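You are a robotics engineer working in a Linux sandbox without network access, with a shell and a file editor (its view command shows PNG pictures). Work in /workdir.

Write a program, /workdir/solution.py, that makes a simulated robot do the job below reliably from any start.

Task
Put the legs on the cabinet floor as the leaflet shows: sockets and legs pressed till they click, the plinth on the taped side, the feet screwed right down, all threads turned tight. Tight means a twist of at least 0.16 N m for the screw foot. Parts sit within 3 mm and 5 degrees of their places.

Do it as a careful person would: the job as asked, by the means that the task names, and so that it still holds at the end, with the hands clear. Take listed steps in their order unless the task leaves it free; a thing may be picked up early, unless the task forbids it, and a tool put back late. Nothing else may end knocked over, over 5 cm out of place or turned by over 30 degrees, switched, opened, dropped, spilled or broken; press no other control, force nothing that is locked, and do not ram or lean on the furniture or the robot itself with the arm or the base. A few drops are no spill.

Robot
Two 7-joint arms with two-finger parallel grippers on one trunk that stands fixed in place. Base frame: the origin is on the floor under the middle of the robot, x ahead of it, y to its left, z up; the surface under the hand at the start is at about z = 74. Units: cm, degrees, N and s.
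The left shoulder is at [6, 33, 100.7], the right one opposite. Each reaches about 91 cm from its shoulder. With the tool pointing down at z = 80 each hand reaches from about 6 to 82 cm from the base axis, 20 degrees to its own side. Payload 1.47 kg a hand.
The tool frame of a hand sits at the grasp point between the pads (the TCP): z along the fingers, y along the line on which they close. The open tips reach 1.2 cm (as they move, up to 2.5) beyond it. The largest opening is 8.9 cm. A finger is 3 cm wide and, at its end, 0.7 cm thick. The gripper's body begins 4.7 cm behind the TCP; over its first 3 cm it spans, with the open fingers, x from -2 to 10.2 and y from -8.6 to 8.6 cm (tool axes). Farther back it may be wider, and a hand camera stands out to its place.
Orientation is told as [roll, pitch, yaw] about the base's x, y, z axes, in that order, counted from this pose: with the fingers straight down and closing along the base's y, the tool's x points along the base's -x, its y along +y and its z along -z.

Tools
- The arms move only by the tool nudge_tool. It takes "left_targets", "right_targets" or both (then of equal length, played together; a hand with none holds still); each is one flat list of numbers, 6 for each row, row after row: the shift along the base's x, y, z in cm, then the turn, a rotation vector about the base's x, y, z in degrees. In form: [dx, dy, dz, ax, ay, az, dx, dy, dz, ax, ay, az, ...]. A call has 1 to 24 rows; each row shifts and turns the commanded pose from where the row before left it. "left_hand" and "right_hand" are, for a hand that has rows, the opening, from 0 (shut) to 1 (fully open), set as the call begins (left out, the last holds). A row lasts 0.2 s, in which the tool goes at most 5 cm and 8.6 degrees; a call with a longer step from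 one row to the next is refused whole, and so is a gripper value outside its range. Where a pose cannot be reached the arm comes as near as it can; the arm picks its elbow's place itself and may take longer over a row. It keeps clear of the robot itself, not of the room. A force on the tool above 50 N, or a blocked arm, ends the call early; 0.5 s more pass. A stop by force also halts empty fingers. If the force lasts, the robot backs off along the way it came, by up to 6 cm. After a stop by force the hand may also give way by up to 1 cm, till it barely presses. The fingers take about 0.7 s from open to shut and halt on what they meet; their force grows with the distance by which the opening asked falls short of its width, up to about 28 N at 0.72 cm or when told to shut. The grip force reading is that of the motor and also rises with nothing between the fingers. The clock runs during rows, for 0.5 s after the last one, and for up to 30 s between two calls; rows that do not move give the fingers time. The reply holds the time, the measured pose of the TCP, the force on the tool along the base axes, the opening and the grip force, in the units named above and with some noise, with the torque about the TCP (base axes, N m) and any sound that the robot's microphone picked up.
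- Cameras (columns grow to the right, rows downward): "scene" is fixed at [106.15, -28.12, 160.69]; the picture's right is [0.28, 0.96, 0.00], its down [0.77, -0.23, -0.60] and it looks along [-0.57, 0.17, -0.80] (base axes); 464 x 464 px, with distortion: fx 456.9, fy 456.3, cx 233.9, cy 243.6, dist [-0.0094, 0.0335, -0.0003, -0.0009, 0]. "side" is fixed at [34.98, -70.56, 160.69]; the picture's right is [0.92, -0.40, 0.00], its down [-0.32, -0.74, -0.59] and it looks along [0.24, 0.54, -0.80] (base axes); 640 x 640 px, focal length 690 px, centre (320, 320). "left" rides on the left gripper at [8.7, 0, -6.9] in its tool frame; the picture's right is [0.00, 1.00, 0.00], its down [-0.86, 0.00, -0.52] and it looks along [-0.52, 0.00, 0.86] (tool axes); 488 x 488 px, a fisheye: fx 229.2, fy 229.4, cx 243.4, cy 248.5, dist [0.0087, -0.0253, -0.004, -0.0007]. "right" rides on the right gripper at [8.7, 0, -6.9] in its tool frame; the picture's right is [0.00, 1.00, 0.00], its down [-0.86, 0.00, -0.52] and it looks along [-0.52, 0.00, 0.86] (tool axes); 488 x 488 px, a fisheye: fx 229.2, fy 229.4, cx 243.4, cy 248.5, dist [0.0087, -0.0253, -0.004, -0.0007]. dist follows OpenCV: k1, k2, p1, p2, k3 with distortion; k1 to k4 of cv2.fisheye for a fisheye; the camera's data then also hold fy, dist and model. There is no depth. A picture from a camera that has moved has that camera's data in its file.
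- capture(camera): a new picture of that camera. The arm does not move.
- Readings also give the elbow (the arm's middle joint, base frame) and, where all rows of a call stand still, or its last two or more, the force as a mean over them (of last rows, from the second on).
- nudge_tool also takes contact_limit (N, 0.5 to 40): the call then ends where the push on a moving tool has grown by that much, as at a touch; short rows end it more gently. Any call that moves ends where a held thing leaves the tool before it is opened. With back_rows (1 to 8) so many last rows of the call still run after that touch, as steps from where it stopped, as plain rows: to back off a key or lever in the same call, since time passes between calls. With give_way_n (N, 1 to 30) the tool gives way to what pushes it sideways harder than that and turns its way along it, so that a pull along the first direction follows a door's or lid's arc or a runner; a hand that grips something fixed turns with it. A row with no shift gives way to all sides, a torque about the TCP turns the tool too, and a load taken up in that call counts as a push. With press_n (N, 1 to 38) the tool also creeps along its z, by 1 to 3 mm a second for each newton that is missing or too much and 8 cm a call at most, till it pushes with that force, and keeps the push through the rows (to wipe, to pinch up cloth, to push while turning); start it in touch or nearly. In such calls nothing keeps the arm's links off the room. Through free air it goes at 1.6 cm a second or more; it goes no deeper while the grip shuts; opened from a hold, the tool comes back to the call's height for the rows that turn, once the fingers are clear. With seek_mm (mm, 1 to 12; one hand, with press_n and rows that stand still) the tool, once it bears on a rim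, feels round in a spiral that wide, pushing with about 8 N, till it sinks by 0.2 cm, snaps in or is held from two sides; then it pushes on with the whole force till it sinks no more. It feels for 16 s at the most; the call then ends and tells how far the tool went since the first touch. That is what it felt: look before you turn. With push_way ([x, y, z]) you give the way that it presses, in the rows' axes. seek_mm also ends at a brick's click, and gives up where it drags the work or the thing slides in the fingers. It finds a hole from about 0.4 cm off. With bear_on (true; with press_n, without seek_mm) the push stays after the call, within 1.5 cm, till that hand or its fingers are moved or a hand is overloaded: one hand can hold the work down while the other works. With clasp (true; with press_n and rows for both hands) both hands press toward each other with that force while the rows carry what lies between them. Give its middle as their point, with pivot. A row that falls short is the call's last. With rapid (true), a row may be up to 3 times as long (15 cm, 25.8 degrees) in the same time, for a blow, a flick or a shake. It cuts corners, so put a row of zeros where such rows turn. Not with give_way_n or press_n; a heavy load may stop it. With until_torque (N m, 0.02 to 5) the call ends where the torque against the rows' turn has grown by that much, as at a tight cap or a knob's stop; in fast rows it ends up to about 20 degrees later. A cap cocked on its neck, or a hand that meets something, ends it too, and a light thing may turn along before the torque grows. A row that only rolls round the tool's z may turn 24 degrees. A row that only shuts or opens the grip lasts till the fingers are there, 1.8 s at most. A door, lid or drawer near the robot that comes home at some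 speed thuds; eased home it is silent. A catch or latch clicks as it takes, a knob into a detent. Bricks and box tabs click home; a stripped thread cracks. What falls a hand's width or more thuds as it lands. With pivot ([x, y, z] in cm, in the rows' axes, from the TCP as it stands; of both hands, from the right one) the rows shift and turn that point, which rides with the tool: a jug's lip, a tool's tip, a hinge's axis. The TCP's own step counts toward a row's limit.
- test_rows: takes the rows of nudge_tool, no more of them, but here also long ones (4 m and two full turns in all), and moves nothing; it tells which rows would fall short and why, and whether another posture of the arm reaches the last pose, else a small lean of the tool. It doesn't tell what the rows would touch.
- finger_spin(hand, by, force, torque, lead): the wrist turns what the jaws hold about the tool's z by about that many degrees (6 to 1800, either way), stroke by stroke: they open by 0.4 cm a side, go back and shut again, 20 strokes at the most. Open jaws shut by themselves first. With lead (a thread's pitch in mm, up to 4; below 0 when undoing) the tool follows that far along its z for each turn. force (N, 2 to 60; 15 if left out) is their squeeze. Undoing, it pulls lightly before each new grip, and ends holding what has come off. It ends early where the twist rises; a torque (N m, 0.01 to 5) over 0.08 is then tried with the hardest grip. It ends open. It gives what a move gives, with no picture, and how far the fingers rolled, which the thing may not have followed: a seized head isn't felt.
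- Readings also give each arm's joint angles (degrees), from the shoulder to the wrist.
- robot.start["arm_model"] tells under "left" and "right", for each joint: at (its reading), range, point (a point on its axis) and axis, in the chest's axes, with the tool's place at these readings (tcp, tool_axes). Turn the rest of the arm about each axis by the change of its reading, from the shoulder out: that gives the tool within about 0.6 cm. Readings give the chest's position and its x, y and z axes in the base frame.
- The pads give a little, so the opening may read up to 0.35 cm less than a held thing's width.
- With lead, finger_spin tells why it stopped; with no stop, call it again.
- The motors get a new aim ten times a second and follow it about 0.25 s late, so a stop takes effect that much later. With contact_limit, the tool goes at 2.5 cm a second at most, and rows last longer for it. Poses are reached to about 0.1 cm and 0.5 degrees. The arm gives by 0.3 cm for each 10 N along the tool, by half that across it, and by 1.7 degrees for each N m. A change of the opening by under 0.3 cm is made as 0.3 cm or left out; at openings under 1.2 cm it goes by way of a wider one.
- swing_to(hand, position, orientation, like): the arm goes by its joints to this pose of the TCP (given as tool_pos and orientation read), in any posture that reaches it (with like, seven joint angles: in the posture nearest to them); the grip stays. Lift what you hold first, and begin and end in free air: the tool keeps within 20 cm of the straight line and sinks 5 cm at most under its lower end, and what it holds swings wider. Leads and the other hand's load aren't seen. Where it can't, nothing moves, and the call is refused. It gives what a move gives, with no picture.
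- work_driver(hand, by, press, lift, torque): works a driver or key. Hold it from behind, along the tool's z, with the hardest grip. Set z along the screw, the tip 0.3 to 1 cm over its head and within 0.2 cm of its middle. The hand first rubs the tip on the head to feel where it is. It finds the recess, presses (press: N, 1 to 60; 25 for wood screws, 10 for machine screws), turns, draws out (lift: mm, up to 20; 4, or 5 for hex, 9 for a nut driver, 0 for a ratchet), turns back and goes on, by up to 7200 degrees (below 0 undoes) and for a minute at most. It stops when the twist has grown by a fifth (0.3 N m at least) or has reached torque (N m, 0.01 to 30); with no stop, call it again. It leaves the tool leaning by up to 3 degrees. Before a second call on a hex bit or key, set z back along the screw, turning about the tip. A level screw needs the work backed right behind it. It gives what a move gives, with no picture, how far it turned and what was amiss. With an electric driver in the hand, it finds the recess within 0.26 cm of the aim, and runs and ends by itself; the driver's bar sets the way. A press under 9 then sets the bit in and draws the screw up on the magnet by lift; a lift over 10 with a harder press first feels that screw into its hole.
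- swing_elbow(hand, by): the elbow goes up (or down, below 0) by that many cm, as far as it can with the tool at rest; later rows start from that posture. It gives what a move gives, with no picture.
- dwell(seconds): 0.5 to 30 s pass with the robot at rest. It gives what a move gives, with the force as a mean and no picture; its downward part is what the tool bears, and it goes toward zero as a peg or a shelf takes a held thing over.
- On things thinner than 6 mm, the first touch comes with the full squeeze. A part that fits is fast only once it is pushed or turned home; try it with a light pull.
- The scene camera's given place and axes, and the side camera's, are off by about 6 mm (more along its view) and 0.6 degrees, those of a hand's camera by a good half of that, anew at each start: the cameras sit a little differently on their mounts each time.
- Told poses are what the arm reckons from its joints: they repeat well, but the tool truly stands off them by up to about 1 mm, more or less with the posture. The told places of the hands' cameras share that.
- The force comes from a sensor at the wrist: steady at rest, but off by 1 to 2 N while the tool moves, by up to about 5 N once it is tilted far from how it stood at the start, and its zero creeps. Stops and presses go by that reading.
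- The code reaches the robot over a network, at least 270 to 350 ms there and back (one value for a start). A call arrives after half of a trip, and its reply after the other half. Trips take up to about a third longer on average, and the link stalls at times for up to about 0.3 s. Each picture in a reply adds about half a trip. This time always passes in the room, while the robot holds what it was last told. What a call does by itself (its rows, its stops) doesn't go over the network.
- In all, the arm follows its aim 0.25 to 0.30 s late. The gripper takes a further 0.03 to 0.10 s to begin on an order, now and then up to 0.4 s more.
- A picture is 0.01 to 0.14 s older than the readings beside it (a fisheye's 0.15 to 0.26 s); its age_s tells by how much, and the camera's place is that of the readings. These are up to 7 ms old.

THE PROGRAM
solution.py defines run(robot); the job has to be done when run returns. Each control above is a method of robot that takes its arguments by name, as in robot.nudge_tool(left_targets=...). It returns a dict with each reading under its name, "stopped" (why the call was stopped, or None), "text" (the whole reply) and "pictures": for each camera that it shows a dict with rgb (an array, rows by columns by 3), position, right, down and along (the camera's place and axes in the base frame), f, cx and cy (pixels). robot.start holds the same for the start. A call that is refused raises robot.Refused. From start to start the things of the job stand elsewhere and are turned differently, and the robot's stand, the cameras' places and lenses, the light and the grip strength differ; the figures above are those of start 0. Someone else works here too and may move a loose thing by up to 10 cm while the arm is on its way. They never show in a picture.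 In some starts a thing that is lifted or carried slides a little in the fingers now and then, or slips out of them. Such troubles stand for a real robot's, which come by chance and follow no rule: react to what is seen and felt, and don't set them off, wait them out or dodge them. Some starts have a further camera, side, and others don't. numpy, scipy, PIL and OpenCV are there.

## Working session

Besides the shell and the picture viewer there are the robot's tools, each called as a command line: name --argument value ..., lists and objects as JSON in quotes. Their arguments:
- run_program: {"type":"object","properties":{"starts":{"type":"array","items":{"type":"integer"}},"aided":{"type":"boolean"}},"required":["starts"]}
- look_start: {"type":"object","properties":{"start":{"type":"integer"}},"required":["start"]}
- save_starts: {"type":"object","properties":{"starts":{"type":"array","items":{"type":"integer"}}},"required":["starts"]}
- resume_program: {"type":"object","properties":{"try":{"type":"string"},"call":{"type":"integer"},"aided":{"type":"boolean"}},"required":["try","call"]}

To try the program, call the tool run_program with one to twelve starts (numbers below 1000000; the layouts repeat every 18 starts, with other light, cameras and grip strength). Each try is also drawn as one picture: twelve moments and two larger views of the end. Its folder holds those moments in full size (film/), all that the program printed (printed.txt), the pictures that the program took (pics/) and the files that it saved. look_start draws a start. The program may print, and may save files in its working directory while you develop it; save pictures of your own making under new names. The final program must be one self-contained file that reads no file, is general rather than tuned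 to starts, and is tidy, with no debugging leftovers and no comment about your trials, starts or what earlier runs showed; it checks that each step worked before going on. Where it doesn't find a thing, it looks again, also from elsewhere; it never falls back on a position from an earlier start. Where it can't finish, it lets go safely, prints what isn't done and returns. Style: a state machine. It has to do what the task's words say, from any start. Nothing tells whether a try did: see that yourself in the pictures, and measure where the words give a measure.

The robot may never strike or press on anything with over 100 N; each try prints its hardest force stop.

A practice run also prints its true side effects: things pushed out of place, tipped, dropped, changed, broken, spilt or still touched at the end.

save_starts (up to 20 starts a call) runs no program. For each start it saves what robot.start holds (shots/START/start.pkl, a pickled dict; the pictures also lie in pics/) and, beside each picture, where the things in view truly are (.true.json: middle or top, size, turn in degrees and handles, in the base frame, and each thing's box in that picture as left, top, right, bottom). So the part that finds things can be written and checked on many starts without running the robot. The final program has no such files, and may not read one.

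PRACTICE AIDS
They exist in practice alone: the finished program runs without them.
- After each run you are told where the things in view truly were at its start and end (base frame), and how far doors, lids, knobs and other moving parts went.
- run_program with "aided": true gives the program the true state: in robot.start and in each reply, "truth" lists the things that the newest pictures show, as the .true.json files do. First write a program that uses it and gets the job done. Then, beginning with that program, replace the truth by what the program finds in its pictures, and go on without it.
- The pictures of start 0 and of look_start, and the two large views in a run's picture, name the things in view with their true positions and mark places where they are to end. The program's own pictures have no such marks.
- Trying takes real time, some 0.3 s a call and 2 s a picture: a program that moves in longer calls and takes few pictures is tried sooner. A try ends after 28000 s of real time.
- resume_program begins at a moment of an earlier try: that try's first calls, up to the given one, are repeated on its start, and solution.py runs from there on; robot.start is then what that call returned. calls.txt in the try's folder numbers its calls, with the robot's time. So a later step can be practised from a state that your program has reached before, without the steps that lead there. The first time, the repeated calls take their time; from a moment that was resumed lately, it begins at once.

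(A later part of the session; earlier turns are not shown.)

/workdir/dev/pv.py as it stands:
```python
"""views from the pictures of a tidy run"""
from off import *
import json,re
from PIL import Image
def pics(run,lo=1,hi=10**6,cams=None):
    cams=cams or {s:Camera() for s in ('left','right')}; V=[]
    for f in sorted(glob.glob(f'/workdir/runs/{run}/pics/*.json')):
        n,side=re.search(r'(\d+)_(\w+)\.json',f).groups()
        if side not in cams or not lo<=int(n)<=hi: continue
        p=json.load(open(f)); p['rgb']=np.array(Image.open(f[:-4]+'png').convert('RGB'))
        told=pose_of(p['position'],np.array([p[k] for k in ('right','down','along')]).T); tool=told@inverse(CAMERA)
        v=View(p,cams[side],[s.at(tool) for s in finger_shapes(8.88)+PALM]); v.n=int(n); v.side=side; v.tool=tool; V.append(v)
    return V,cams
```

```bash
cd /workdir/dev; cat src/70_bench.py
```

```text
# --------------------------------------------------------------------------
# What is known about the bench
# --------------------------------------------------------------------------

ORDER = (SOCKET, LEG, PLINTH, FOOT)
GONE, THERE = 0.3, 0.62
PANEL_SPOTS = ((0, 0.5), (-4, 0.5), (4, 0.5), (0, 5), (0, -4))
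BOARD_SPOTS = ((-7.4, -0.6), (0, -0.6), (7.4, -0.6))

# The tilts at which a fallen part is let go, so that it settles more upright than it lay; and what that detour costs.
TURNOVER_TILTS = {SOCKET: (24, 50, 70, 110), LEG: (90,), FOOT: (50, 65, 78, 90)}
TURNOVER_COST = 25


class Bench:
    """The things on the table: the panel with what is fitted to it, the loose parts and the rest.

    A fitted part is known by its kind and site.  It is home once it has clicked, is tight or is right down.
    """

    def __init__(self):
        self.panel = self.leaflet = None
        self.boards = [None, None]
        self.loose = []
        self.fitted = {}
        self.home = set()
        self.doubted = []

    @property
    def assembly(self):
        return [self.panel] + list(self.fitted.values())

    @property
    def things(self):
        return [thing for thing in self.assembly + [self.leaflet] + self.boards + self.loose if thing]

    def apart_from(self, *things):
        return [thing for thing in self.things if thing not in things]

    def open_sites(self, kind):
        return [site for site in range(len(SEATS[kind])) if (kind, site) not in self.fitted]

    def seat(self, kind, site):
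        return self.panel.pose @ SEATS[kind][site]

    def rest_on(self, kind, site):
        """Where a part is left on its site; a foot stands on its thread until it is turned."""
        return shifted(self.seat(kind, site), Z * THREAD_LENGTH * (kind is FOOT))

    def move_panel(self, pose):
        motion = pose @ inverse(self.panel.pose)
        for thing in self.assembly:
            thing.pose = motion @ thing.pose

    def fit_panel(self, views, reach):
        return fit(self.assembly, views, shapes_of(self.apart_from(*self.assembly)), ON_SURFACE, reach)

    def track_panel(self, views):
        """Fits the assembly to the views, searching for it if it has moved far.  Tells whether it was found."""
        before = self.panel.pose
        if self.fit_panel(views, 1.0) > 0.62:
            return True
        found = [(self.fit_panel(views, 0.5) + 0.05, self.panel.pose)]
        for pose in itertools.chain(*panel_places(views, 0.4)[:2]):
            if np.linalg.norm(turn_between(before, pose)) < 60 * DEG:
                self.move_panel(pose)
                found.append((self.fit_panel(views, 1.5), self.panel.pose))
        best = best_of(found, 0.55)
        self.move_panel(before if best is None else best)
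        return best is not None

    def sighting(self, part, views):
        """How well the views show a part at about its pose, and how much higher than that."""
        trial = Thing(part.kind, part.pose)
        others = shapes_of(self.apart_from(part))
        score = fit([trial], nearest_views(views, part.middle, 8), others, (0.2, 0.2, 0.5, 0, 0, 0), 0.6)
        return score, trial.pose[2, 3] - part.pose[2, 3]

    def uppermost(self):
        """The fitted parts that have nothing fitted into them, with their keys."""
        return [((kind, site), part) for (kind, site), part in self.fitted.items()
                if ({SOCKET: LEG, LEG: FOOT}.get(kind), site) not in self.fitted]

    def check_sites(self, views):
        """Forgets the fitted parts that are gone, and notes those that have dropped onto their sites."""
        for key, part in self.uppermost():
            if self.sighting(part, views)[0] < GONE:
                del self.fitted[key]
                self.home.discard(key)
        kind = self.due_kind()
        for site in self.open_sites(kind) if kind else ():
            part = Thing(kind, self.rest_on(kind, site))
            score, rise = self.sighting(part, views)
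            if score > THERE and rise < 0.7:
                self.fitted[kind, site] = Thing(kind, shifted(part.pose, Z * min(rise, 0) * (kind is FOOT)))

    def doubts_at(self, part):
        return sum(math.dist(part.middle, place) < 1 for place in self.doubted)

    def is_still_in_slot(self, part, views):
        if part.kind is PLINTH or not is_in_slot(part) or self.doubts_at(part):
            return False
        trial, others = Thing(part.kind, part.pose), shapes_of(self.apart_from(part)) + [TABLE]
        score = fit([trial], nearest_views(views, part.middle, 6), others, ON_SURFACE[:5] + (0,), 0.3)
        return score > THERE and gap(trial.pose, part.pose) < 0.25

    def take_stock(self, views):
        """Finds the loose parts and their boards anew, but for the parts that are seen to be still in their slots."""
        before = self.loose
        self.loose = [part for part in before if self.is_still_in_slot(part, views)]
        self.check_sites(views)
        known = self.assembly + [self.leaflet] * bool(self.leaflet)
        if self.open_sites(PLINTH):
            self.loose += filter(None, [find_plinth(views, shapes_of(known))])
        kinds = [kind for kind in (SOCKET, LEG, FOOT) if self.open_sites(kind)]
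        self.loose += [part for part in find_parts(views, self.panel, known + self.loose, kinds)
                       if self.doubts_at(part) < 2]
        self.boards = [find_board(slots, self.loose, board) for slots, board in zip(BOARD_SLOTS, self.boards)]
        for part in self.loose:
            if part.kind is SOCKET and is_in_slot(part):
                part.pose = flat_pose(*part.pose[:3, 3], yaw_of(self.boards[0].pose) + 90 * DEG)
            elif part.kind is SOCKET and part.pose[2, 2] > 0.99:
                settle_pegs(part, nearest_views(views, part.middle, 10), before)
            elif part.kind is SOCKET and part.pose[2, 2] > 0.5:
                align_by_ribs(part, nearest_views(views, part.middle, 10), 44)

    def confirm(self, part, views):
        """Fits a loose part to close views.  Tells whether it is where it was thought to be."""
        before, middle, enough = part.pose, part.middle, 0.55 if is_in_slot(part) else 0.45
        slack = ON_SURFACE if part.kind is PLINTH or abs(before[2, 2]) < 0.99 else ON_SURFACE[:5] + (0,)
        if fit([part], views, shapes_of(self.apart_from(part)) + [TABLE], slack, 0.7) > enough and gap(before, part.pose) < 0.8:
            return True
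        self.doubted.append(middle)
        return False

    def note_fitted(self, part, site, is_home):
        self.loose.remove(part)
        part.pose = self.rest_on(part.kind, site)
        self.fitted[part.kind, site] = part
        if is_home:
            self.home.add((part.kind, site))

    def loosen(self, key, rise):
        """Notes that a fitted part stands too high on its site, so that it is to be taken and fitted anew."""
        part = self.fitted.pop(key)
        part.pose = shifted(part.pose, Z * rise)
        self.loose.append(part)

    def due_kind(self):
        return next((kind for kind in ORDER if self.open_sites(kind)), None)

    def undone(self):
        counts = [(sum((kind, site) not in self.home for site in range(len(SEATS[kind]))), kind) for kind in ORDER]
        return [f"{count} x {kind.name}" for count, kind in counts if count]

    def missing(self):
        return [kind for kind in ORDER if sum(part.kind is kind for part in self.loose) < len(self.open_sites(kind))]

    def free_spot(self, part):
        """A point on the panel with nothing but this part near it, or None."""
        others = shapes_of(self.apart_from(part, self.panel))
        spots = [carry(self.panel.pose, (*spot, 0)) for spot in PANEL_SPOTS]
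        return next((spot for spot in spots if clearance(others, spot[None], 7) > 6), None)

    def stops(self, rests, obstacles, surfaces):
        """Parts in these rests on the free spots of the surfaces, where one can be set down to be taken anew."""
        spots = [surface.pose @ pose_of((*spot, 0)) for surface in surfaces if surface
                 for spot in (PANEL_SPOTS if surface is self.panel else BOARD_SPOTS)]
        parts = [Thing(rest.kind, spot @ flat_pose(0, 0, 0, yaw * DEG) @ rest.pose)
                 for rest, spot in itertools.product(rests, spots) for yaw in range(0, 360, 20 if len(rest.yaws) > 1 else 360)]
        return [part for part in parts if clearance(obstacles, skin(part.shapes[:2], 1.5) + Z * 0.7) > 0.6]

    def turnover(self, arms, part, obstacles, failures):
        """The move that takes a fallen part anyhow and leaves it on a free spot as upright as can be."""
        def spot_of(thing):
            return Spot(thing, obstacles, failures, None, TURNOVER_GRASPS[part.kind], SYMMETRIES[LEG])

        start, best = spot_of(part), Move(np.inf)
        for tilt in TURNOVER_TILTS[part.kind]:
            if best.arm or tilt * DEG > np.linalg.norm(tilt_of(part.pose[:3, 2])) + 0.3:
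                break
            for stop in self.stops([resting(part.kind, tilt, 2)], obstacles, [self.panel] + self.boards):
                move = cheapest_move(arms, start, spot_of(Thing(part.kind, shifted(stop.pose, Z * 0.6))), best.cost)
                best = replace(move, is_turnover=True) if move.arm else best
        return best

    def clearing_move(self, arms, fallen, failures):
        """The move that takes a part from its slot to the panel, if it hems in the fallen one."""
        best = Move(np.inf)
        for part in self.loose:
            if is_in_slot(part) and clearance(fallen.shapes, skin(part.shapes, 1.0)) < 1.5:
                obstacles = obstacles_of(self.apart_from(part))
                start = Spot(part, obstacles, failures)
                for stop in self.stops(STOP_RESTS[part.kind], obstacles, [self.panel]):
                    move = cheapest_move(arms, start, Spot(stop, obstacles, failures), best.cost)
                    best = move if move.arm else best
        return best if best.arm else None

    def freeing_move(self, arms, kind, failures):
        """A move that makes room round a fallen part of this kind, or None."""
        for part in self.loose:
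            if part.kind is kind and not is_in_slot(part):
                move = (self.clearing_move(arms, part, failures)
                        or best_shove(arms, part, obstacles_of(self.apart_from(part)), failures, self.panel))
                if move:
                    return move
        return None

    def next_move(self, arms, kind, failures):
        """The move to make now, so that all parts of this kind get to their sites with the least strain."""
        parts, sites = [part for part in self.loose if part.kind is kind], self.open_sites(kind)
        costs, moves = np.zeros((len(parts), len(sites))), {}
        for row, part in enumerate(parts):
            obstacles = obstacles_of(self.apart_from(part))
            start = Spot(part, obstacles, failures)
            stops = [Spot(stop, obstacles, failures) for stop in self.stops(STOP_RESTS[kind], obstacles, [self.panel])]
            for column, site in enumerate(sites):
                end = Spot(Thing(kind, self.rest_on(kind, site)), obstacles, failures, site)
                costs[row, column], moves[row, column] = cheapest_chain(
                    arms, start, end, () if is_in_slot(part) and len(parts) > 1 else stops)
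            if kind in TURNOVER_TILTS and not is_in_slot(part) and costs[row].min() > TURNOVER_COST:
                move = self.turnover(arms, part, obstacles, failures)
                if move.cost + TURNOVER_COST < costs[row].min():
                    return move
        pairs = [pair for pair in zip(*linear_sum_assignment(np.minimum(costs, 100))) if moves[pair].arm]
        return max((moves[pair] for pair in pairs), default=None,
                   key=lambda move: (not is_in_slot(move.part), move.cost))
```

```bash
cd /workdir/dev; cat src/80_job.py
```

```text
# --------------------------------------------------------------------------
# The job, as a state machine
# --------------------------------------------------------------------------

SAFE_HEIGHT = 87.5
MOST_SETBACKS, MOST_SECONDS = 30, 5000

# Where a hand looks from: ahead and outward of the panel's middle, height, roll and lean in degrees.
PANEL_LOOKS = [(0, 0, 102, -130, 0), (0, 0, 91, -90, 0), (0, 0, 91, 0, 25), (0, 0, 91, 120, 0)]
TABLE_LOOKS = [(-8, 28, 97, 120, 0), (8, 30, 97, 60, 0), (8, 30, 97, -60, 0), (-8, 30, 97, -120, 0)]
WIDER_LOOKS = [(-16, 10, 97, -60, 0), (-14, 42, 99, 0, 0), (14, 46, 99, 110, 10), (22, 22, 99, -110, 20)]
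SEARCH_LOOKS = [(-6, 4, 106, 120, 0), (4, 22, 106, 0, 10), (4, 4, 106, -120, 0)]
FINAL_LOOKS = [(-6, 16, 95, 110, 0), (6, 16, 95, -110, 0), (0, 0, 93, 0, 20)]
MIDDLE_OF_TABLE = np.array((56.0, 0.0))

# How far above its rest a part first meets the rim that it has to pass, and how far it may slide while pushed.
LEAD_INS = {SOCKET: 1.1, LEG: 2.4, PLINTH: 4.2, FOOT: 0.45}
SLIDES = {SOCKET: 1.6, LEG: 0.5, PLINTH: 0.5, FOOT: 0.5}
PUSHES = {SOCKET: 40, LEG: 40, PLINTH: 8, FOOT: 25}
CLICKING = (SOCKET, LEG)
SEATED = 0.25

# What is tried in turn where a part meets the rim: turns of a socket in degrees; shifts and turns of the plinth.
SOCKET_TRIES = (0, 0, 5, -5)
PLINTH_TRIES = np.concatenate([[(0, 0, 0)], ring(6) * 0.18, [(0, 0, 0.7), (0, 0, -0.7)], ring(10) * 0.34,
                               [(0, 0, 1.4), (0, 0, -1.4)], ring(12) * 0.5])

# Twists of a foot in N m: it runs free below the first, is tight from the second, and at its stop from the third.
FREE_TWIST, TIGHT_TWIST, STOP_TWIST = 0.12, 0.2, 0.36


class Job:
    """Each state is a method that does one step and gives the next state, or None at the end."""

    def __init__(self, robot):
        self.link = Link(robot)
        self.arms = [Arm(self.link, side) for side in ("left", "right")]
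        self.bench = Bench()
        self.parked, self.gauged = set(), set()
        self.failures = []
        self.setbacks = self.attempts = self.blind_surveys = self.clicks_before = 0
        self.move = self.held = self.grip = self.goal = self.key = self.turning = None

    def run(self):
        state = self.find_panel
        while state and self.setbacks < MOST_SETBACKS and self.link.reply["clock"] < MOST_SECONDS:
            try:
                state = state()
            except Exception as trouble:
                state = self.setback(trouble, self.recover)
        self.finish()

    def setback(self, what, state):
        print("Setback:", what)
        self.setbacks += 1
        return state

    # ---- Getting about and looking

    def park(self, arm):
        if arm not in self.parked:
            self.go(arm, arm.rolled_pose((44, 47 * arm.outward, 103), -arm.outward * 100 * DEG), WIDEST)
            arm.regain_posture(arm.aim)
            self.parked.add(arm)

    def travel(self, arm, goal, width):
        for other in self.arms:
            if other is not arm:
                self.park(other)
        self.parked.discard(arm)
        self.go(arm, goal, width)

    def way(self, arm, start, goal, width):
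        if self.held is None:
            return route(arm, start, goal, obstacles_of(self.bench.things), width)
        load = carry(self.held, skin(self.move.part.kind.shapes, 1.0))
        return route(arm, start, goal, obstacles_of(self.bench.apart_from(self.move.part)), self.move.grasp.width, load)

    def go(self, arm, goal, width):
        """Takes the hand to the goal by a free way; a width of None leaves the grip as it is."""
        arm.raise_elbow()
        poses = self.way(arm, arm.aim, goal, width)
        is_able = arm.can_follow(poses)
        if not is_able and self.held is None:
            self.unwind(arm, arm.rolled_pose((46, 30 * arm.outward, 104), arm.roll(goal)), width)
            poses = self.way(arm, arm.aim, goal, width)
            is_able = arm.can_follow(poses)
        if not is_able:
            self.failures.append((arm, goal))
            raise Trouble(f"the {arm.side} arm cannot get there")
        arm.follow(poses, width)

    def unwind(self, arm, goal, width):
        """Gets the arm out of an awkward posture: toward the goal as far as it can, and the rest by its joints."""
        stop = arm.nudge(self.way(arm, arm.aim, goal, width))
        if stop and (stop != OUT_OF_REACH or arm.aim[2, 3] < SAFE_HEIGHT):
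            raise Trouble(f"the {arm.side} arm stopped: {stop}")
        arm.regain_posture(goal)

    def screens(self, arm):
        return [shape for other in self.arms if other is not arm for shape in other.shapes]

    def look(self, arm):
        return arm.picture(self.screens(arm))

    def follow_panel(self, view):
        """Finds the panel in the view.  Gives its motion since it was last seen."""
        before = self.bench.panel.pose
        if not self.bench.track_panel([view]):
            raise Trouble("the panel is not where it was")
        return self.bench.panel.pose @ inverse(before)

    def tour(self, looks, middle=None):
        """Views of both hands from round the panel's middle, and from a little elsewhere after each setback."""
        views = []
        middle = (self.bench.panel.pose[:2, 3] if middle is None else middle) + 3 * np.sin(self.setbacks * np.array((2.4, 1.3)))
        for arm in sorted(self.arms, key=lambda arm: arm in self.parked):
            for ahead, outward, height, roll, lean in looks:
                way = middle + (ahead, outward * arm.outward) - arm.shoulder[:2]
                place = arm.shoulder[:2] + unit(way) * np.clip(np.linalg.norm(way), 32, 66)
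                try:
                    self.travel(arm, arm.rolled_pose((*place, height), roll * arm.outward * DEG, lean * DEG), WIDEST)
                except Trouble as trouble:
                    print("A look is left out:", trouble)
                    continue
                views.append(self.look(arm))
        return views

    # ---- States: taking in the bench

    def find_panel(self):
        views = [arm.view_of(self.link.robot.start, self.screens(arm)) for arm in self.arms] * (self.setbacks == 0)
        self.bench.panel = find_panel(views) if views else None
        if not self.bench.panel:
            views += self.tour(SEARCH_LOOKS, MIDDLE_OF_TABLE)
            self.bench.panel = find_panel(views)
        if not self.bench.panel:
            return self.setback("the panel is not in sight", self.find_panel if self.setbacks < 2 else None)
        self.bench.leaflet = find_leaflet(views, self.bench.panel)
        return self.calibrate

    def calibrate(self):
        bench = self.bench
        views = self.tour(PANEL_LOOKS + TABLE_LOOKS)
        calibrate([arm.camera for arm in self.arms], bench.panel, views, [])
        if agreement([bench.panel], views) < 0.7:
            return self.setback("the views of the panel do not agree", self.find_panel)
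        bench.leaflet = find_leaflet(views, bench.panel) or bench.leaflet
        return self.take_stock(views)

    def survey(self):
        views = self.tour(PANEL_LOOKS[1:] + TABLE_LOOKS)
        if not self.bench.track_panel(views):
            return self.setback("the panel is not where it was", self.survey)
        return self.take_stock(views)

    def take_stock(self, views):
        self.bench.take_stock(views)
        if self.bench.missing():
            self.bench.take_stock(views + self.tour(WIDER_LOOKS))
        return self.choose

    def choose(self):
        bench = self.bench
        self.key = next((key for key in bench.fitted if key not in bench.home), None)
        if self.key:
            return self.reach_foot if self.key[0] is FOOT else self.press
        kind = bench.due_kind()
        if not kind:
            return self.inspect
        self.move = bench.next_move(self.arms, kind, self.failures) or bench.freeing_move(self.arms, kind, self.failures)
        self.attempts = 0
        if self.move:
            self.blind_surveys = 0
            return self.approach
        self.blind_surveys += 1
        return self.setback(f"no {kind.name} can be taken", self.survey if self.blind_surveys < 3 else None)

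    # ---- Holding a part

    def is_holding(self):
        return self.grip is not None and self.move.arm.width > 0.5

    def check_hold(self, play=0.12):
        """Raises trouble if the opening is no longer what it was when the part was taken."""
        if abs(self.move.arm.width - self.grip) > play:
            raise Trouble(f"the {self.move.part.kind.name} has slipped")

    def over(self, tool):
        return shifted(tool, Z * max(HOVER, LEAD_INS[self.move.part.kind] + 2.2))

    def height(self):
        """How far the held part is above its place."""
        return self.move.arm.pose[2, 3] - self.move.place[2, 3]

    def has_clicked(self):
        return self.link.clicks > self.clicks_before

    def lift_off(self):
        """Lifts the held part a little.  If something holds it back, puts it down again and tells so."""
        arm, low = self.move.arm, self.move.arm.aim
        rise = arm.line(Z * 1.4, 0.5)
        arm.follow(rise + rise[-1:] * 2)
        if arm.force[2] > -3.3:
            return True
        arm.follow(arm.line(low[:3, 3] - arm.aim[:3, 3], 0.5))
        return False

    def lower(self, depth):
        self.move.arm.touch_down(depth, 2.5, 0.15)
        self.move.part.pose = self.move.arm.pose @ self.held
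        self.let_go()

    def let_go(self):
        arm = self.move.arm
        self.held = self.grip = None
        arm.set_width(self.move.grasp.opening)
        arm.follow(arm.line(way_off(arm.aim) * HOVER, 1.7))

    def put_back(self):
        """Sets the held part down: a socket on the panel, anything else where it was taken; failing that, where it is."""
        move, arm = self.move, self.move.arm
        spot = self.bench.free_spot(move.part) if move.part.kind is SOCKET else None
        place = move.pick if spot is None else shifted(move.place, spot - (move.place @ self.held)[:3, 3])
        try:
            if self.lift_off():
                self.go(arm, self.over(place), None)
        except Trouble as trouble:
            print("It cannot be taken there:", trouble)
        if self.is_holding():
            self.lower(arm.aim[2, 3] - TABLE_TOP)

    def free_hands(self):
        """Sets down what a hand holds, opens the fingers and lifts them clear."""
        for arm in self.arms:
            arm.aim = arm.pose
        if self.is_holding():
            self.put_back()
        if self.grip is not None:
            self.move.part.pose = self.move.arm.pose @ self.held
        self.held = self.grip = None
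        for arm in self.arms:
            if arm not in self.parked:
                arm.set_width(min(WIDEST, arm.width + 1.2))
                arm.nudge(arm.line(Z * max(1.0, 93 - arm.aim[2, 3]), 2))

    # ---- States: moving one part

    def approach(self):
        """Lowers the fingers at the part, after a close look at it."""
        move, arm, part, bench = self.move, self.move.arm, self.move.part, self.bench
        offset, up = inverse(part.pose) @ move.pick, way_off(move.pick)
        self.travel(arm, shifted(move.pick, up * max(HOVER, SAFE_HEIGHT - move.pick[2, 3])), move.grasp.opening)
        if not bench.confirm(part, [self.look(arm)]):
            return self.setback(f"the {part.kind.name} is not where it was", self.survey)
        move.pick = part.pose @ offset
        arm.follow(paced([arm.aim, shifted(move.pick, up * HOVER)]))
        if arm.touch_down(HOVER, 5, up=up):
            self.failures.append((arm, move.pick))
            raise Trouble(f"the fingers met something over the {part.kind.name}")
        return self.pick if move.shove is None else self.shove

    def shove(self):
        move, arm = self.move, self.move.arm
        self.failures.append((arm, move.pick))
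        arm.nudge(arm.line(move.shove, 0.25), contact_limit=4)
        arm.follow(arm.line(-unit(move.shove) * 0.5, 0.5))
        arm.follow(arm.line(Z * HOVER, 1.7))
        return self.setback(f"a {move.part.kind.name} had to be pushed into the open", self.survey)

    def pick(self):
        move, arm, part, bench = self.move, self.move.arm, self.move.part, self.bench
        self.held = inverse(move.pick) @ part.pose
        self.goal = inverse(bench.panel.pose) @ move.place @ self.held
        onward = self.way(arm, self.over(move.pick), self.over(move.place), None)
        if not arm.can_follow([self.over(move.pick)] + onward + [move.place]):
            self.failures.append((arm, move.place))
            self.let_go()
            return self.setback(f"the {arm.side} arm could not bring the {part.kind.name}", self.choose)
        arm.tare()
        arm.set_width(0)
        self.grip = arm.width
        if abs(self.grip - move.grasp.width) > 0.3 or not self.lift_off():
            self.failures.append((arm, move.pick))
            self.let_go()
            return self.setback(f"the fingers could not take the {part.kind.name}", self.survey)
        arm.follow(arm.line(Z * 1.2, 0.6) + paced([shifted(arm.aim, Z * 1.2), self.over(move.pick)]))
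        return self.carry

    def carry(self):
        self.go(self.move.arm, self.over(self.move.place), None)
        return self.set_down if self.move.is_turnover else self.aim

    def aim(self):
        """Sees how the part sits in the fingers and where the panel is, and corrects the place by both."""
        move, arm, part, bench = self.move, self.move.arm, self.move.part, self.bench
        view = self.look(arm)
        self.check_hold()
        part.pose = arm.pose @ self.held
        fit_in_hand(part, arm.pose, view, shapes_of(bench.apart_from(part)), self.attempts > 0)
        self.held = inverse(arm.pose) @ part.pose
        self.follow_panel(view)
        twist = flat_pose(0, 0, 0, SOCKET_TRIES[self.attempts] * DEG * (part.kind is SOCKET))
        move.place = bench.panel.pose @ self.goal @ twist @ inverse(self.held)
        if gap(move.place, arm.aim) > 1.5:
            return self.carry
        return self.set_down if move.end.site is None else self.insert

    def set_down(self):
        move, arm = self.move, self.move.arm
        arm.follow(paced([arm.aim, self.over(move.place), shifted(move.place, Z * 1.2)]))
        pose = move.place @ self.held
        self.lower(1.8)
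        move.part.pose = pose
        if move.is_turnover:
            return self.setback(f"a {move.part.kind.name} had to be turned over", self.survey)
        return self.choose

    def insert(self):
        """Lowers the part onto its site, feeling round for the way in where it meets the rim."""
        move, arm, kind = self.move, self.move.arm, self.move.part.kind
        above = shifted(move.place, Z * (LEAD_INS[kind] + 1.0))
        self.clicks_before = self.link.clicks
        arm.follow(paced([arm.aim, self.over(move.place), above]) + [above] * 2)
        self.check_hold()
        arm.tare()
        is_in = self.feel_for_legs() if kind is PLINTH else self.feel_for_hole(LEAD_INS[kind])
        self.check_hold(0.3)
        return self.push_home if is_in or self.has_clicked() else self.retry

    def feel_for_hole(self, lead_in):
        arm = self.move.arm
        if not arm.touch_down(lead_in + 2.0, 6, 0.25) or not self.is_holding():
            return False
        return self.height() < 0.55 * lead_in or arm.seek() or self.height() < 0.55 * lead_in

    def feel_for_legs(self):
        """Lowers the plinth lightly at small offsets round the one where it sank most, until both rings pass the legs' tops."""
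        move, arm, lead_in = self.move, self.move.arm, LEAD_INS[PLINTH]
        rings = move.place @ self.held @ pose_of(Y * RING_OFFSET)
        centre, lowest, index = np.zeros(3), np.inf, 0
        for _ in PLINTH_TRIES:
            x, y, yaw = offset = centre + PLINTH_TRIES[index]
            place = rings @ flat_pose(x, y, 0, yaw * DEG) @ inverse(rings) @ move.place
            clear = min(max(self.height(), lead_in) + 0.5, lead_in + 1.6)
            arm.follow(paced([arm.aim, shifted(arm.aim, Z * (clear - self.height())), shifted(place, Z * clear)]))
            arm.touch_down(clear - lead_in + 1.3, 3, 0.13)
            self.check_hold(0.3)
            if self.height() < lead_in - 1.0:
                arm.touch_down(lead_in, 7, 0.25)
                return True
            if self.height() < lowest - 0.14:
                centre, lowest, index = offset, self.height(), 0
            index += 1
        return False

    def push_home(self):
        move, arm, kind = self.move, self.move.arm, self.move.part.kind
        if kind is not FOOT and not self.has_clicked():
            arm.bear_down(PUSHES[kind], move.place[2, 3] - SLIDES[kind])
        if kind in CLICKING and not self.has_clicked() and (kind is SOCKET or self.height() > 1.2):
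            return self.retry
        is_home = self.has_clicked() if kind in CLICKING else kind is PLINTH and abs(self.height()) < SEATED
        self.bench.note_fitted(move.part, move.end.site, is_home)
        self.let_go()
        return self.choose

    def retry(self):
        """Lifts the part to aim anew.  A socket that never goes in is taken to be a quarter turn off."""
        move, arm = self.move, self.move.arm
        self.check_hold(0.3)
        if not self.lift_off():
            self.bench.note_fitted(move.part, move.end.site, False)
            self.let_go()
            return self.choose
        arm.follow(arm.line(Z * (self.over(move.place)[2, 3] - arm.aim[2, 3]), 1.0))
        self.attempts += 1
        if self.attempts < len(SOCKET_TRIES):
            return self.setback(f"the {move.part.kind.name} missed its place", self.aim)
        self.failures.append((arm, move.place))
        self.held = self.held @ flat_pose(0, 0, 0, 90 * DEG * (move.part.kind is SOCKET))
        raise Trouble(f"the {move.part.kind.name} does not go in")

    def press(self):
        """Presses a fitted part home with the fingertips on its top, and so gauges its height."""
        bench, (kind, _), part = self.bench, self.key, self.bench.fitted[self.key]
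        arm, width, tool = best_touch(self.arms, part, obstacles_of(bench.apart_from(part)), self.failures)
        self.travel(arm, shifted(tool, Z * (HOVER + LEAD_INS[kind])), width)
        tool = self.follow_panel(self.look(arm)) @ tool
        self.clicks_before, start = self.link.clicks, LEAD_INS[kind] + 1.0
        arm.follow(paced([arm.aim, shifted(tool, Z * start)]) + [shifted(tool, Z * start)] * 2)
        arm.tare()
        if not arm.touch_down(start + 0.8, 3, 0.2):
            del bench.fitted[self.key]
            raise Trouble(f"the {kind.name} is not on its site")
        arm.bear_down(PUSHES[kind], tool[2, 3] - 0.8)
        rise = arm.pose[2, 3] - tool[2, 3]
        arm.follow(arm.line(Z * HOVER, 1.7))
        if self.has_clicked() or rise < SEATED:
            bench.home.add(self.key)
            self.gauged.add(self.key)
            return self.choose
        if kind is not FOOT:
            bench.loosen(self.key, rise)
        return self.setback(f"the {kind.name} does not go home", self.choose)

    # ---- States: screwing a foot down

    def thread_left(self):
        return self.turning.foot.pose[2, 3] - self.bench.seat(*self.key)[2, 3]

    def reach_foot(self):
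        bench, foot = self.bench, self.bench.fitted[self.key]
        turning = self.turning = best_turning(self.arms, foot, obstacles_of(bench.apart_from(foot)), self.failures)
        arm = turning.arm
        self.travel(arm, shifted(foot.pose @ turning.start, Z * HOVER), turning.grasp.opening)
        self.follow_panel(self.look(arm))
        arm.follow(paced([arm.aim, shifted(foot.pose @ turning.start, Z * HOVER)]))
        if arm.touch_down(HOVER, 5):
            raise Trouble("the fingers met something over the foot")
        while turning.stroke > 60 * DEG and not arm.can_follow(turning.arc(turning.stroke, STROKE_STEP)):
            turning.stroke -= 2 * STROKE_STEP
        turning.is_snug = self.thread_left() < 0.15
        return self.grip_foot

    def grip_foot(self):
        turning, arm = self.turning, self.turning.arm
        if turning.total > 2 * math.pi * (THREAD_LENGTH / THREAD_PITCH + 2):
            raise Trouble("a foot does not get tight")
        arm.tare()
        arm.set_width(0)
        if abs(arm.width - turning.grasp.width) > 0.3:
            raise Trouble("the foot is not in the fingers")
        return self.tighten if turning.is_snug else self.stroke

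    def stroke(self):
        """Turns the foot with a light push, following it down its thread, until the stroke ends or the twist rises."""
        turning, arm, start = self.turning, self.turning.arm, self.turning.arm.aim
        sink = min(max(self.thread_left(), 0), turning.stroke / (2 * math.pi) * THREAD_PITCH)
        stop = arm.nudge(turning.arc(turning.stroke, 8 * DEG, sink + 0.1), until_torque=0.15)
        turning.angle = min(turning.stroke, (0.2 - turn_between(start, arm.aim)[2]) % (2 * math.pi) - 0.2)
        turning.foot.pose = shifted(turning.foot.pose, -Z * sink * turning.angle / turning.stroke)
        turning.is_snug = bool(stop)
        return self.tighten if stop else self.return_stroke

    def tighten(self):
        """Turns on in small steps until the foot is at its stop, or is tight and takes the panel along."""
        turning, arm, twists, tight_turn = self.turning, self.turning.arm, [], 0.0
        while turning.is_snug and turning.angle < turning.stroke + 6 * DEG:
            step = (0.7 if tight_turn else 1.5) * DEG
            turning.angle += step
            arm.follow([turned(arm.aim, -Z * step, turning.foot.pose[:3, 3])] * 3)
            twists.append(arm.twist)
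            tight_turn = (tight_turn + step) * (twists[-1] > TIGHT_TWIST)
            if twists[-1] > STOP_TWIST or tight_turn > 36 * DEG:
                return self.leave_foot
            turning.is_snug = len(twists) < 6 or max(twists[-4:]) > FREE_TWIST
        return self.return_stroke

    def return_stroke(self):
        turning, arm = self.turning, self.turning.arm
        is_upright = arm.aim[2, 2] < -0.999
        arm.follow([arm.aim] * 2 + turning.arc(0, (20 if is_upright else 8) * DEG), turning.grasp.opening, rapid=is_upright)
        turning.total, turning.angle = turning.total + turning.angle, 0.0
        return self.grip_foot

    def leave_foot(self):
        """Lets go of the tight foot.  It is gauged unless it has been turned down the whole of its thread."""
        turning, arm = self.turning, self.turning.arm
        arm.set_width(turning.grasp.opening)
        arm.follow(arm.line(Z * HOVER, 1.7))
        turning.foot.pose = self.bench.seat(*self.key)
        if (turning.total + turning.angle) / (2 * math.pi) * THREAD_PITCH < THREAD_LENGTH - 0.15:
            return self.press
        self.bench.home.add(self.key)
        return self.choose

    # ---- States: setbacks and the end

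    def recover(self):
        self.free_hands()
        return self.survey if self.bench.panel else self.find_panel

    def inspect(self):
        """Looks whether every part is on its site, and whether the feet and the plinth are right down."""
        bench, views = self.bench, self.tour(FINAL_LOOKS)
        if not bench.track_panel(views):
            return self.setback("the panel is not where it was", self.survey)
        for key, part in bench.uppermost():
            score, rise = bench.sighting(part, views)
            if score < GONE:
                return self.setback(f"a {part.kind.name} is not on its site", self.survey)
            if part.kind not in CLICKING and rise > SEATED and key not in self.gauged:
                bench.home.discard(key)
        return self.setback("a part stands too high", self.choose) if bench.undone() else None

    def finish(self):
        try:
            self.free_hands()
            for arm in self.arms:
                self.park(arm)
        except (Trouble, self.link.robot.Refused) as trouble:
            print("The hands could not be cleared:", trouble)
        undone = self.bench.undone()
        print("Not fitted home: " + ", ".join(undone) if undone else "The job is done.")


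def run(robot):
    Job(robot).run()
```

```bash
cd /workdir/dev; cat x26.py; echo ------; cat x25.py; echo ------; cat plan.py; echo -----; cat log.py; echo -----; cat e_inject.py; echo ----; cat build.sh
```

```text
from plan import *
B=bench_of(pickle.load(open('v/s105.pkl','rb')))
for p,s in zip([p for p in B.loose if p.kind is SOCKET],range(4)): B.note_fitted(p,s,True)
leg=[p for p in B.loose if p.kind is LEG and not is_in_slot(p)][0]
for p,s in zip([p for p in B.loose if p.kind is LEG and p is not leg],(1,2,3)): pass
ob=obstacles_of(B.apart_from(leg)); st=Spot(leg,ob,[])
stops=B.stops(STOP_RESTS[LEG],ob,[B.panel]); print(len(stops),sum(s.pose[2,2]>0.9 for s in stops))
SS=[Spot(s,ob,[]) for s in stops]
for i,g in enumerate(GRASPS[LEG]):
    c=[st.hold(a,i)[0] for a in ARMS]
    if min(c)<np.inf:
        a=ARMS[int(np.argmin(c))]
        print(i,'w%.1f'%g.width,np.round(g.tool[:3,3],1),np.round(g.tool[:3,2],2),np.round(c,1),'stops up',sum(np.isfinite(s.hold(a,i)[0]) for s in SS if s.part.pose[2,2]>0.9),'lying',sum(np.isfinite(s.hold(a,i)[0]) for s in SS if s.part.pose[2,2]<0.9))
for site in range(4):
    e=Spot(Thing(LEG,B.rest_on(LEG,site)),ob,[],site); c=[cheapest_move(ARMS,s,e).cost for s in SS]
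    print(site,'up',np.round([x for x,s in zip(c,SS) if s.part.pose[2,2]>0.9],1),'lying finite',sum(np.isfinite(x) for x,s in zip(c,SS) if s.part.pose[2,2]<0.9))
------
from pv import *
from plan import *
V,cams=pics('018_start105'); print([(v.n,v.side[0]) for v in V])
B=Bench(); first=V[:16]; B.panel=find_panel(first); calibrate(list(cams.values()),B.panel,first,[]); B.leaflet=find_leaflet(first,B.panel); B.take_stock(first)
for t in B.things: print(t.kind.name,pr(t.pose))
pickle.dump([(t.kind.name,t.pose) for t in B.things],open('v/s105.pkl','wb'))
print(simulate(B))
------
"""offline: plan whole jobs from the first stock of runs. usage: plan.py [layouts]"""
from off import *
import os,time,copy
class FakeArm(Arm):
    def __init__(s,side): s.side=side; s.outward=1 if side=='left' else -1; s.shoulder=np.array([6,33*s.outward,100.7])
def stocks():
    f='/workdir/dev/v/stocks.pkl'; S=pickle.load(open(f,'rb')) if os.path.exists(f) else {}
    for r in sorted(glob.glob('/workdir/runs/0[1-9]*_start*/views.pkl')):
        lay=int(r.split('start')[1].split('/')[0])%18
        if lay not in S:
            L=pickle.load(open(r,'rb')); d=[d for d in L if d['tag']=='pick']
            if d: S[lay]=d[0]['things']
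    for s,(m,th) in pickle.load(open('/workdir/dev/v/found.pkl','rb')).items():
        if s%18 not in S and len(th)>=15: S[s%18]=th
    pickle.dump(S,open(f,'wb')); return S
def bench_of(things):
    B=Bench(); T=[Thing(KINDS[n],p.copy()) for n,p in things]
    B.panel=T[0]; B.leaflet=([t for t in T if t.kind is LEAFLET] or [None])[0]
    B.boards=([t for t in T if t.kind is BOARD]+[None,None])[:2]; B.loose=[t for t in T if t.kind in ORDER]; return B
def lean(t): return round(np.linalg.norm(yaw_and_tilt(t)[1])/DEG)
ARMS=[FakeArm('left'),FakeArm('right')]
def simulate(B):
    out=[]
    for kind in ORDER:
        for _ in range(8):
            if not B.open_sites(kind): break
            m=B.next_move(ARMS,kind,[])
            if not m: out.append(kind.name[0]+':NONE'); break
            if m.cost>2.9 or m.end.site is None: out.append('%s%s%s c%.0f l%d>%d r%d>%d'%(kind.name[0],'-' if m.end.site is None else m.end.site,m.arm.side[0].upper(),m.cost,lean(m.pick),lean(m.place),m.arm.roll(m.pick)/DEG,m.arm.roll(m.place)/DEG))
            if m.end.site is None: m.start.part.pose=m.end.part.pose
            else:
                B.note_fitted(m.start.part,m.end.site,True)
                if kind is FOOT:
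                    try:
                        t=best_turning(ARMS,m.start.part,obstacles_of(B.apart_from(m.start.part)),[])
                        if t.stroke<2.5 or t.stroke>4.9: out.append('stroke%d l%d'%(t.stroke/DEG+.5,lean(t.start)))
                    except Trouble: out.append('stroke NONE')
    return out
if __name__=='__main__':
    S=stocks()
    for lay in [int(a) for a in sys.argv[1:]] or sorted(S):
        t=time.time(); print(lay,'; '.join(simulate(bench_of(S[lay]))),'(%.0fs)'%(time.time()-t),flush=True)
-----
import pickle, time, traceback, os
MOST_SECONDS, MOST_SETBACKS = 3000, 14; _T0 = time.time(); _LOG = []; _VIEWS = []
def _p(p): return '(%.2f %.2f %.2f y%.1f t%.1f)' % (*p[:3, 3], yaw_of(p) / DEG, np.linalg.norm(tilt_of(p[:3, 2])) / DEG)
def _t(p):
    y, t = yaw_and_tilt(p); return '[%.2f %.2f %.2f y%.0f l%.0f]' % (*p[:3, 3], y / DEG, np.linalg.norm(t) / DEG)
_out = open('trace.txt', 'w')
def _w(*a): print(*a, file=_out, flush=True)
_call = Link.call
def _logged(self, control, **kw):
    try:
        r = _call(self, control, **kw)
    except self.robot.Refused as e:
        _w('      REFUSED', control, str(e)[:200]); raise
    self.n = getattr(self, 'n', 0) + 1
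    if 'truth' in r and r['truth']: self.truth = r['truth']
    side = kw.get('hand') or kw.get('camera') or ('left' if 'left_targets' in kw else 'right' if 'right_targets' in kw else getattr(self, 'side', 'left'))
    self.side = side
    ex = [l[:170] for l in r['text'].split('\n') if l and not l.startswith(('left_', 'right_', 'chest', 'clock', 'left joints', 'right joints', 'stopped in row'))]
    opts = ' '.join(f'{k[:7]}={round(v, 2) if isinstance(v, float) else v}' for k, v in kw.items() if not k.endswith('targets') and k not in ('hand', 'position', 'orientation', 'like', 'push_way'))
    rows = len(kw.get(side + '_targets', ())) // 6
    if 'left_tool_pos' in r:
        _w('    ', self.n, r['clock'], side[0], control[:5], rows, opts, r[side + '_tool_pos'], r[side + '_orientation'], 'F', r[side + '_force'], 'T', r[side + '_torque'], 'w', r[side + '_width'], 'q', [round(q) for q in r[side + '_joint angles']], r['stopped'] or '', *ex)
    elif control == 'test_rows':
        if 'fall short' in r['text']: _w('    ', self.n, 'test', r['text'][:400].replace('\n', ' | '))
    return r
Link.call = _logged
_KINDS = {'leg socket': SOCKET, 'cabinet leg': LEG, 'screw foot': FOOT, 'plinth board': PLINTH, 'cabinet floor panel': PANEL}
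_MID = {SOCKET: (0, 0, 0.85), LEG: (0, 0, 3.9), FOOT: (0, 0, 1.6), PLINTH: (0, 2.8, 3.4), PANEL: (0, 0, -0.9)}
def _err(job, th):
    c = carry(th.pose, _MID[th.kind]); T = [t for t in getattr(job.link, 'truth', []) if _KINDS.get(t['name']) is th.kind]
    if not T: return ''
    t = min(T, key=lambda t: math.dist(t['centre'], c))
    return 'err %s true yaw %s tilt %s' % (np.round(c - t['centre'], 2), t['yaw'], t['tilt'])
def _wrap_state(name):
    f = getattr(Job, name)
    def g(self, *a):
        t = time.time(); _w('==', name, 'call', getattr(self.link, 'n', 0), 'clock', self.link.reply['clock'])
        self.state = name
        if time.time() - _T0 > 7500 and name not in ('finish', 'put_back'): print('CAPPED'); return None
        try:
            return f(self, *a)
        except Trouble as e:
            _w('  TROUBLE', e); raise
        except Exception:
            _w('  CRASH', traceback.format_exc()); print('CRASH'); raise
        finally:
            m = self.move
            if name == 'choose' and m and m.shove is not None: _w('  shove', m.part.kind.name, m.arm.side, 'cost %.1f' % m.cost, _p(m.part.pose), _t(m.pick), m.shove.round(1), '%.1fs' % (time.time() - t))
            elif name == 'choose' and m: _w('  move', m.start.part.kind.name, m.arm.side, 'cost %.1f' % m.cost, 'site', m.end.site, _p(m.start.part.pose), _t(m.pick), _t(m.place), '%.1fs' % (time.time() - t))
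            if name == 'take_stock':
                _w('  stock %.1fs' % (time.time() - t), 'missing', [k.name for k in self.bench.missing()])
                for th in self.bench.things: _w('    ', th.kind.name, _p(th.pose))
            if name in ('choose', 'recover', 'finish'):
                pickle.dump(_VIEWS, open('views.pkl', 'wb'))
    g.__name__ = name
    setattr(Job, name, g)
for _n in 'find_panel calibrate survey take_stock choose approach shove pick carry aim set_down insert push_home retry press reach_foot tighten leave_foot recover inspect finish put_back'.split():
    if hasattr(Job, _n): _wrap_state(_n)
_look = Job.look
def _looked(self, arm):
    global _JOB
    _JOB = self
    v = _look(self, arm)
    _VIEWS.append(dict(tag=self.state, n=self.link.n, side=arm.side, pic=v.picture, tool=arm.pose, width=arm.width, truth=getattr(self.link, 'truth', None),
                       other=self.arms[arm.side == 'left'].pose, mount=arm.camera.mount, held=self.held,
                       part=self.bench.things.index(self.move.start.part) if self.move and self.move.start.part in self.bench.things else None,
                       things=[(t.kind.name, t.pose) for t in self.bench.things], fitted=[(k.name, s, (k, s) in self.bench.home) for k, s in self.bench.fitted]))
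    _w('   view', len(_VIEWS) - 1)
    return v
Job.look = _looked
_fit = fit
def fit(things, views, others, slack, *a, **k):
    b = things[0].pose; s = _fit(things, views, others, slack, *a, **k)
    if '_JOB' in globals() and _JOB.state in ('approach', 'aim', 'press', 'reach_foot', 'inspect', 'insert') and things[0].kind in _MID:
        _w('   fit', things[0].kind.name, '%.2f' % s, _p(things[0].pose), 'moved', np.round(things[0].pose[:3, 3] - b[:3, 3], 2), np.round(turn_between(b, things[0].pose) / DEG, 1), _err(_JOB, things[0]))
    return s
_setback = Job.setback
def _sb(self, what, state):
    _w('  SETBACK', what); print(getattr(self.link, 'n', 0), end=' '); return _setback(self, what, state)
Job.setback = _sb
-----
import random
MOST_SECONDS, MOST_SETBACKS = 3600, 22
_carry, _reach, _init = Job.carry, Job.reach_foot, Job.__init__
def _init2(self, robot):
    _init(self, robot); self.rng = r = random.Random(str(robot.start['left_joint angles']) + _SALT)
    self.todo = {SOCKET: {r.randrange(4)}, LEG: {r.randrange(4)}, PLINTH: {0} if r.random() < 0.35 else set(), FOOT: set(r.sample(range(4), 2))}
    self.screwed = 0
Job.__init__ = _init2
def carry_(self):
    move = self.move; kind = move.part.kind; arm = move.arm; n = len(SEATS[kind]) - len(self.bench.open_sites(kind))
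    if n not in self.todo[kind]: return _carry(self)
    self.todo[kind].discard(n); arm.raise_elbow()
    poses = self.way(arm, arm.aim, self.over(move.place), None); cut = self.rng.randrange(min(1, len(poses) - 1), len(poses))
    arm.follow([arm.aim] + poses[:cut]); at = arm.pose @ self.held
    arm.nudge(poses[cut:cut + 2] + poses[cut:cut + 2][-1:] * 4, move.grasp.opening)
    _w('DROP', kind.name, _p(at))
    if arm.aim[2, 3] < 90: arm.nudge(arm.line(Z * (90 - arm.aim[2, 3]), 3))
    arm.set_width(0)
    raise Trouble('let go on purpose: ' + kind.name)
carry_.__name__ = 'carry'; Job.carry = carry_
def reach_(self):
    self.screwed += 1
    if self.screwed == 1: return _reach(self)
    self.bench.home.add(self.key); self.gauged.add(self.key); return self.choose
Job.reach_foot = reach_
_stock = Job.take_stock
def stock_(self, views):
    r = _stock(self, views); T = []
    for d in _VIEWS[-22:]:
        for t in d['truth'] or []:
            if t['name'] in _KINDS and d['tag'] == self.last_tour and t['tilt'] and not any(math.dist(t['centre'], u['centre']) < 0.5 for u in T): T.append(t)
    _w('  TRUE', *['%s %s t%d;' % (_KINDS[t['name']].name, t['centre'], t['tilt']) for t in T]); return r
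Job.take_stock = stock_; Job.last_tour = 'survey'
_SALT = 'a'
----
#!/bin/bash
# usage: dev/build.sh [extra files appended]
cd /workdir
python - "$@" <<'P'
import sys,glob
fs=sorted(glob.glob('dev/src/*.py'))
open('dev/sol.py','w').write('\n\n\n'.join(open(f).read().strip('\n') for f in fs)+'\n')
if sys.argv[1:]!=['-n']:
    open('solution.py','w').write('\n\n\n'.join(open(f).read().strip('\n') for f in fs+sys.argv[1:])+'\n')
P
```

```bash
cd /workdir/dev; ./build.sh -n; time python3 x25.py 2>&1 | tail -30; time python3 x26.py 2>&1 | tail -20
```

```text
[(10, 'l'), (15, 'l'), (20, 'l'), (25, 'l'), (30, 'l'), (36, 'l'), (41, 'l'), (46, 'l'), (55, 'r'), (60, 'r'), (65, 'r'), (70, 'r'), (75, 'r'), (81, 'r'), (86, 'r'), (91, 'r'), (101, 'l'), (113, 'l'), (131, 'r'), (144, 'r'), (155, 'r'), (166, 'r'), (186, 'l'), (197, 'l'), (214, 'r'), (225, 'r'), (243, 'l'), (253, 'l'), (271, 'r'), (282, 'r'), (297, 'r'), (301, 'r'), (305, 'r'), (309, 'r'), (313, 'r'), (318, 'r'), (322, 'r'), (329, 'l'), (333, 'l'), (337, 'l'), (342, 'l'), (346, 'l'), (350, 'l'), (354, 'l'), (359, 'l'), (363, 'l'), (367, 'l'), (371, 'l'), (375, 'l'), (379, 'l'), (384, 'l'), (391, 'r'), (395, 'r'), (400, 'r'), (404, 'r'), (409, 'r'), (413, 'r'), (417, 'r')]
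panel (49.12 -18.28 75.80 yaw -101.2 tilt 0.0)
leaflet (73.55 -28.95 74.00 yaw 2.4 tilt 0.0)
board (53.44 11.31 76.40 yaw 0.4 tilt 0.0)
board (51.38 -47.43 76.40 yaw 0.1 tilt 0.0)
plinth (51.39 -53.86 76.33 yaw 0.0 tilt 0.0)
socket (42.32 16.08 76.40 yaw 90.4 tilt 0.0)
socket (64.51 16.19 76.40 yaw 90.4 tilt 0.0)
socket (57.11 16.15 76.40 yaw 90.4 tilt 0.0)
socket (49.71 16.11 76.40 yaw 90.4 tilt 0.0)
foot (62.45 -41.21 74.70 yaw 0.0 tilt 0.0)
foot (55.07 -41.21 74.70 yaw 0.0 tilt 0.0)
foot (47.68 -41.24 74.70 yaw 0.0 tilt 0.0)
leg (69.70 19.03 75.43 yaw -60.1 tilt 90.0)
foot (40.29 -41.25 74.70 yaw 0.0 tilt 0.0)
leg (42.38 5.20 75.40 yaw 0.0 tilt 0.0)
leg (49.77 5.24 75.40 yaw 0.0 tilt 0.0)
leg (57.16 5.30 75.40 yaw 0.0 tilt 0.0)
['l-L c6 l15>15 r-47>-12', 'l1R c10 l48>42 r123>-1', 'stroke290 l0', 'stroke290 l0', 'stroke290 l0', 'stroke290 l10']
95 5
59 w2.8 [1.3 0.  7.3] [-1.  0. -0.] [ 2. inf] stops up 0 lying 67
60 w2.8 [-1.3  0.   7.3] [ 1.  0. -0.] [2.8 inf] stops up 0 lying 70
61 w2.8 [1.6 0.  6.9] [-0.97  0.    0.26] [1.6 inf] stops up 0 lying 70
62 w2.8 [-1.6  0.   6.9] [0.97 0.   0.26] [2.2 inf] stops up 0 lying 66
0 up [0. 0. 0. 0. 0.] lying finite 76
1 up [0. 0. 0. 0. 0.] lying finite 76
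2 up [0. 0. 0. 0. 0.] lying finite 76
3 up [0. 0. 0. 0. 0.] lying finite 76
real	1m14.463s
user	1m13.039s
sys	0m0.607s

real	0m16.799s
user	0m16.669s
sys	0m0.125s
```

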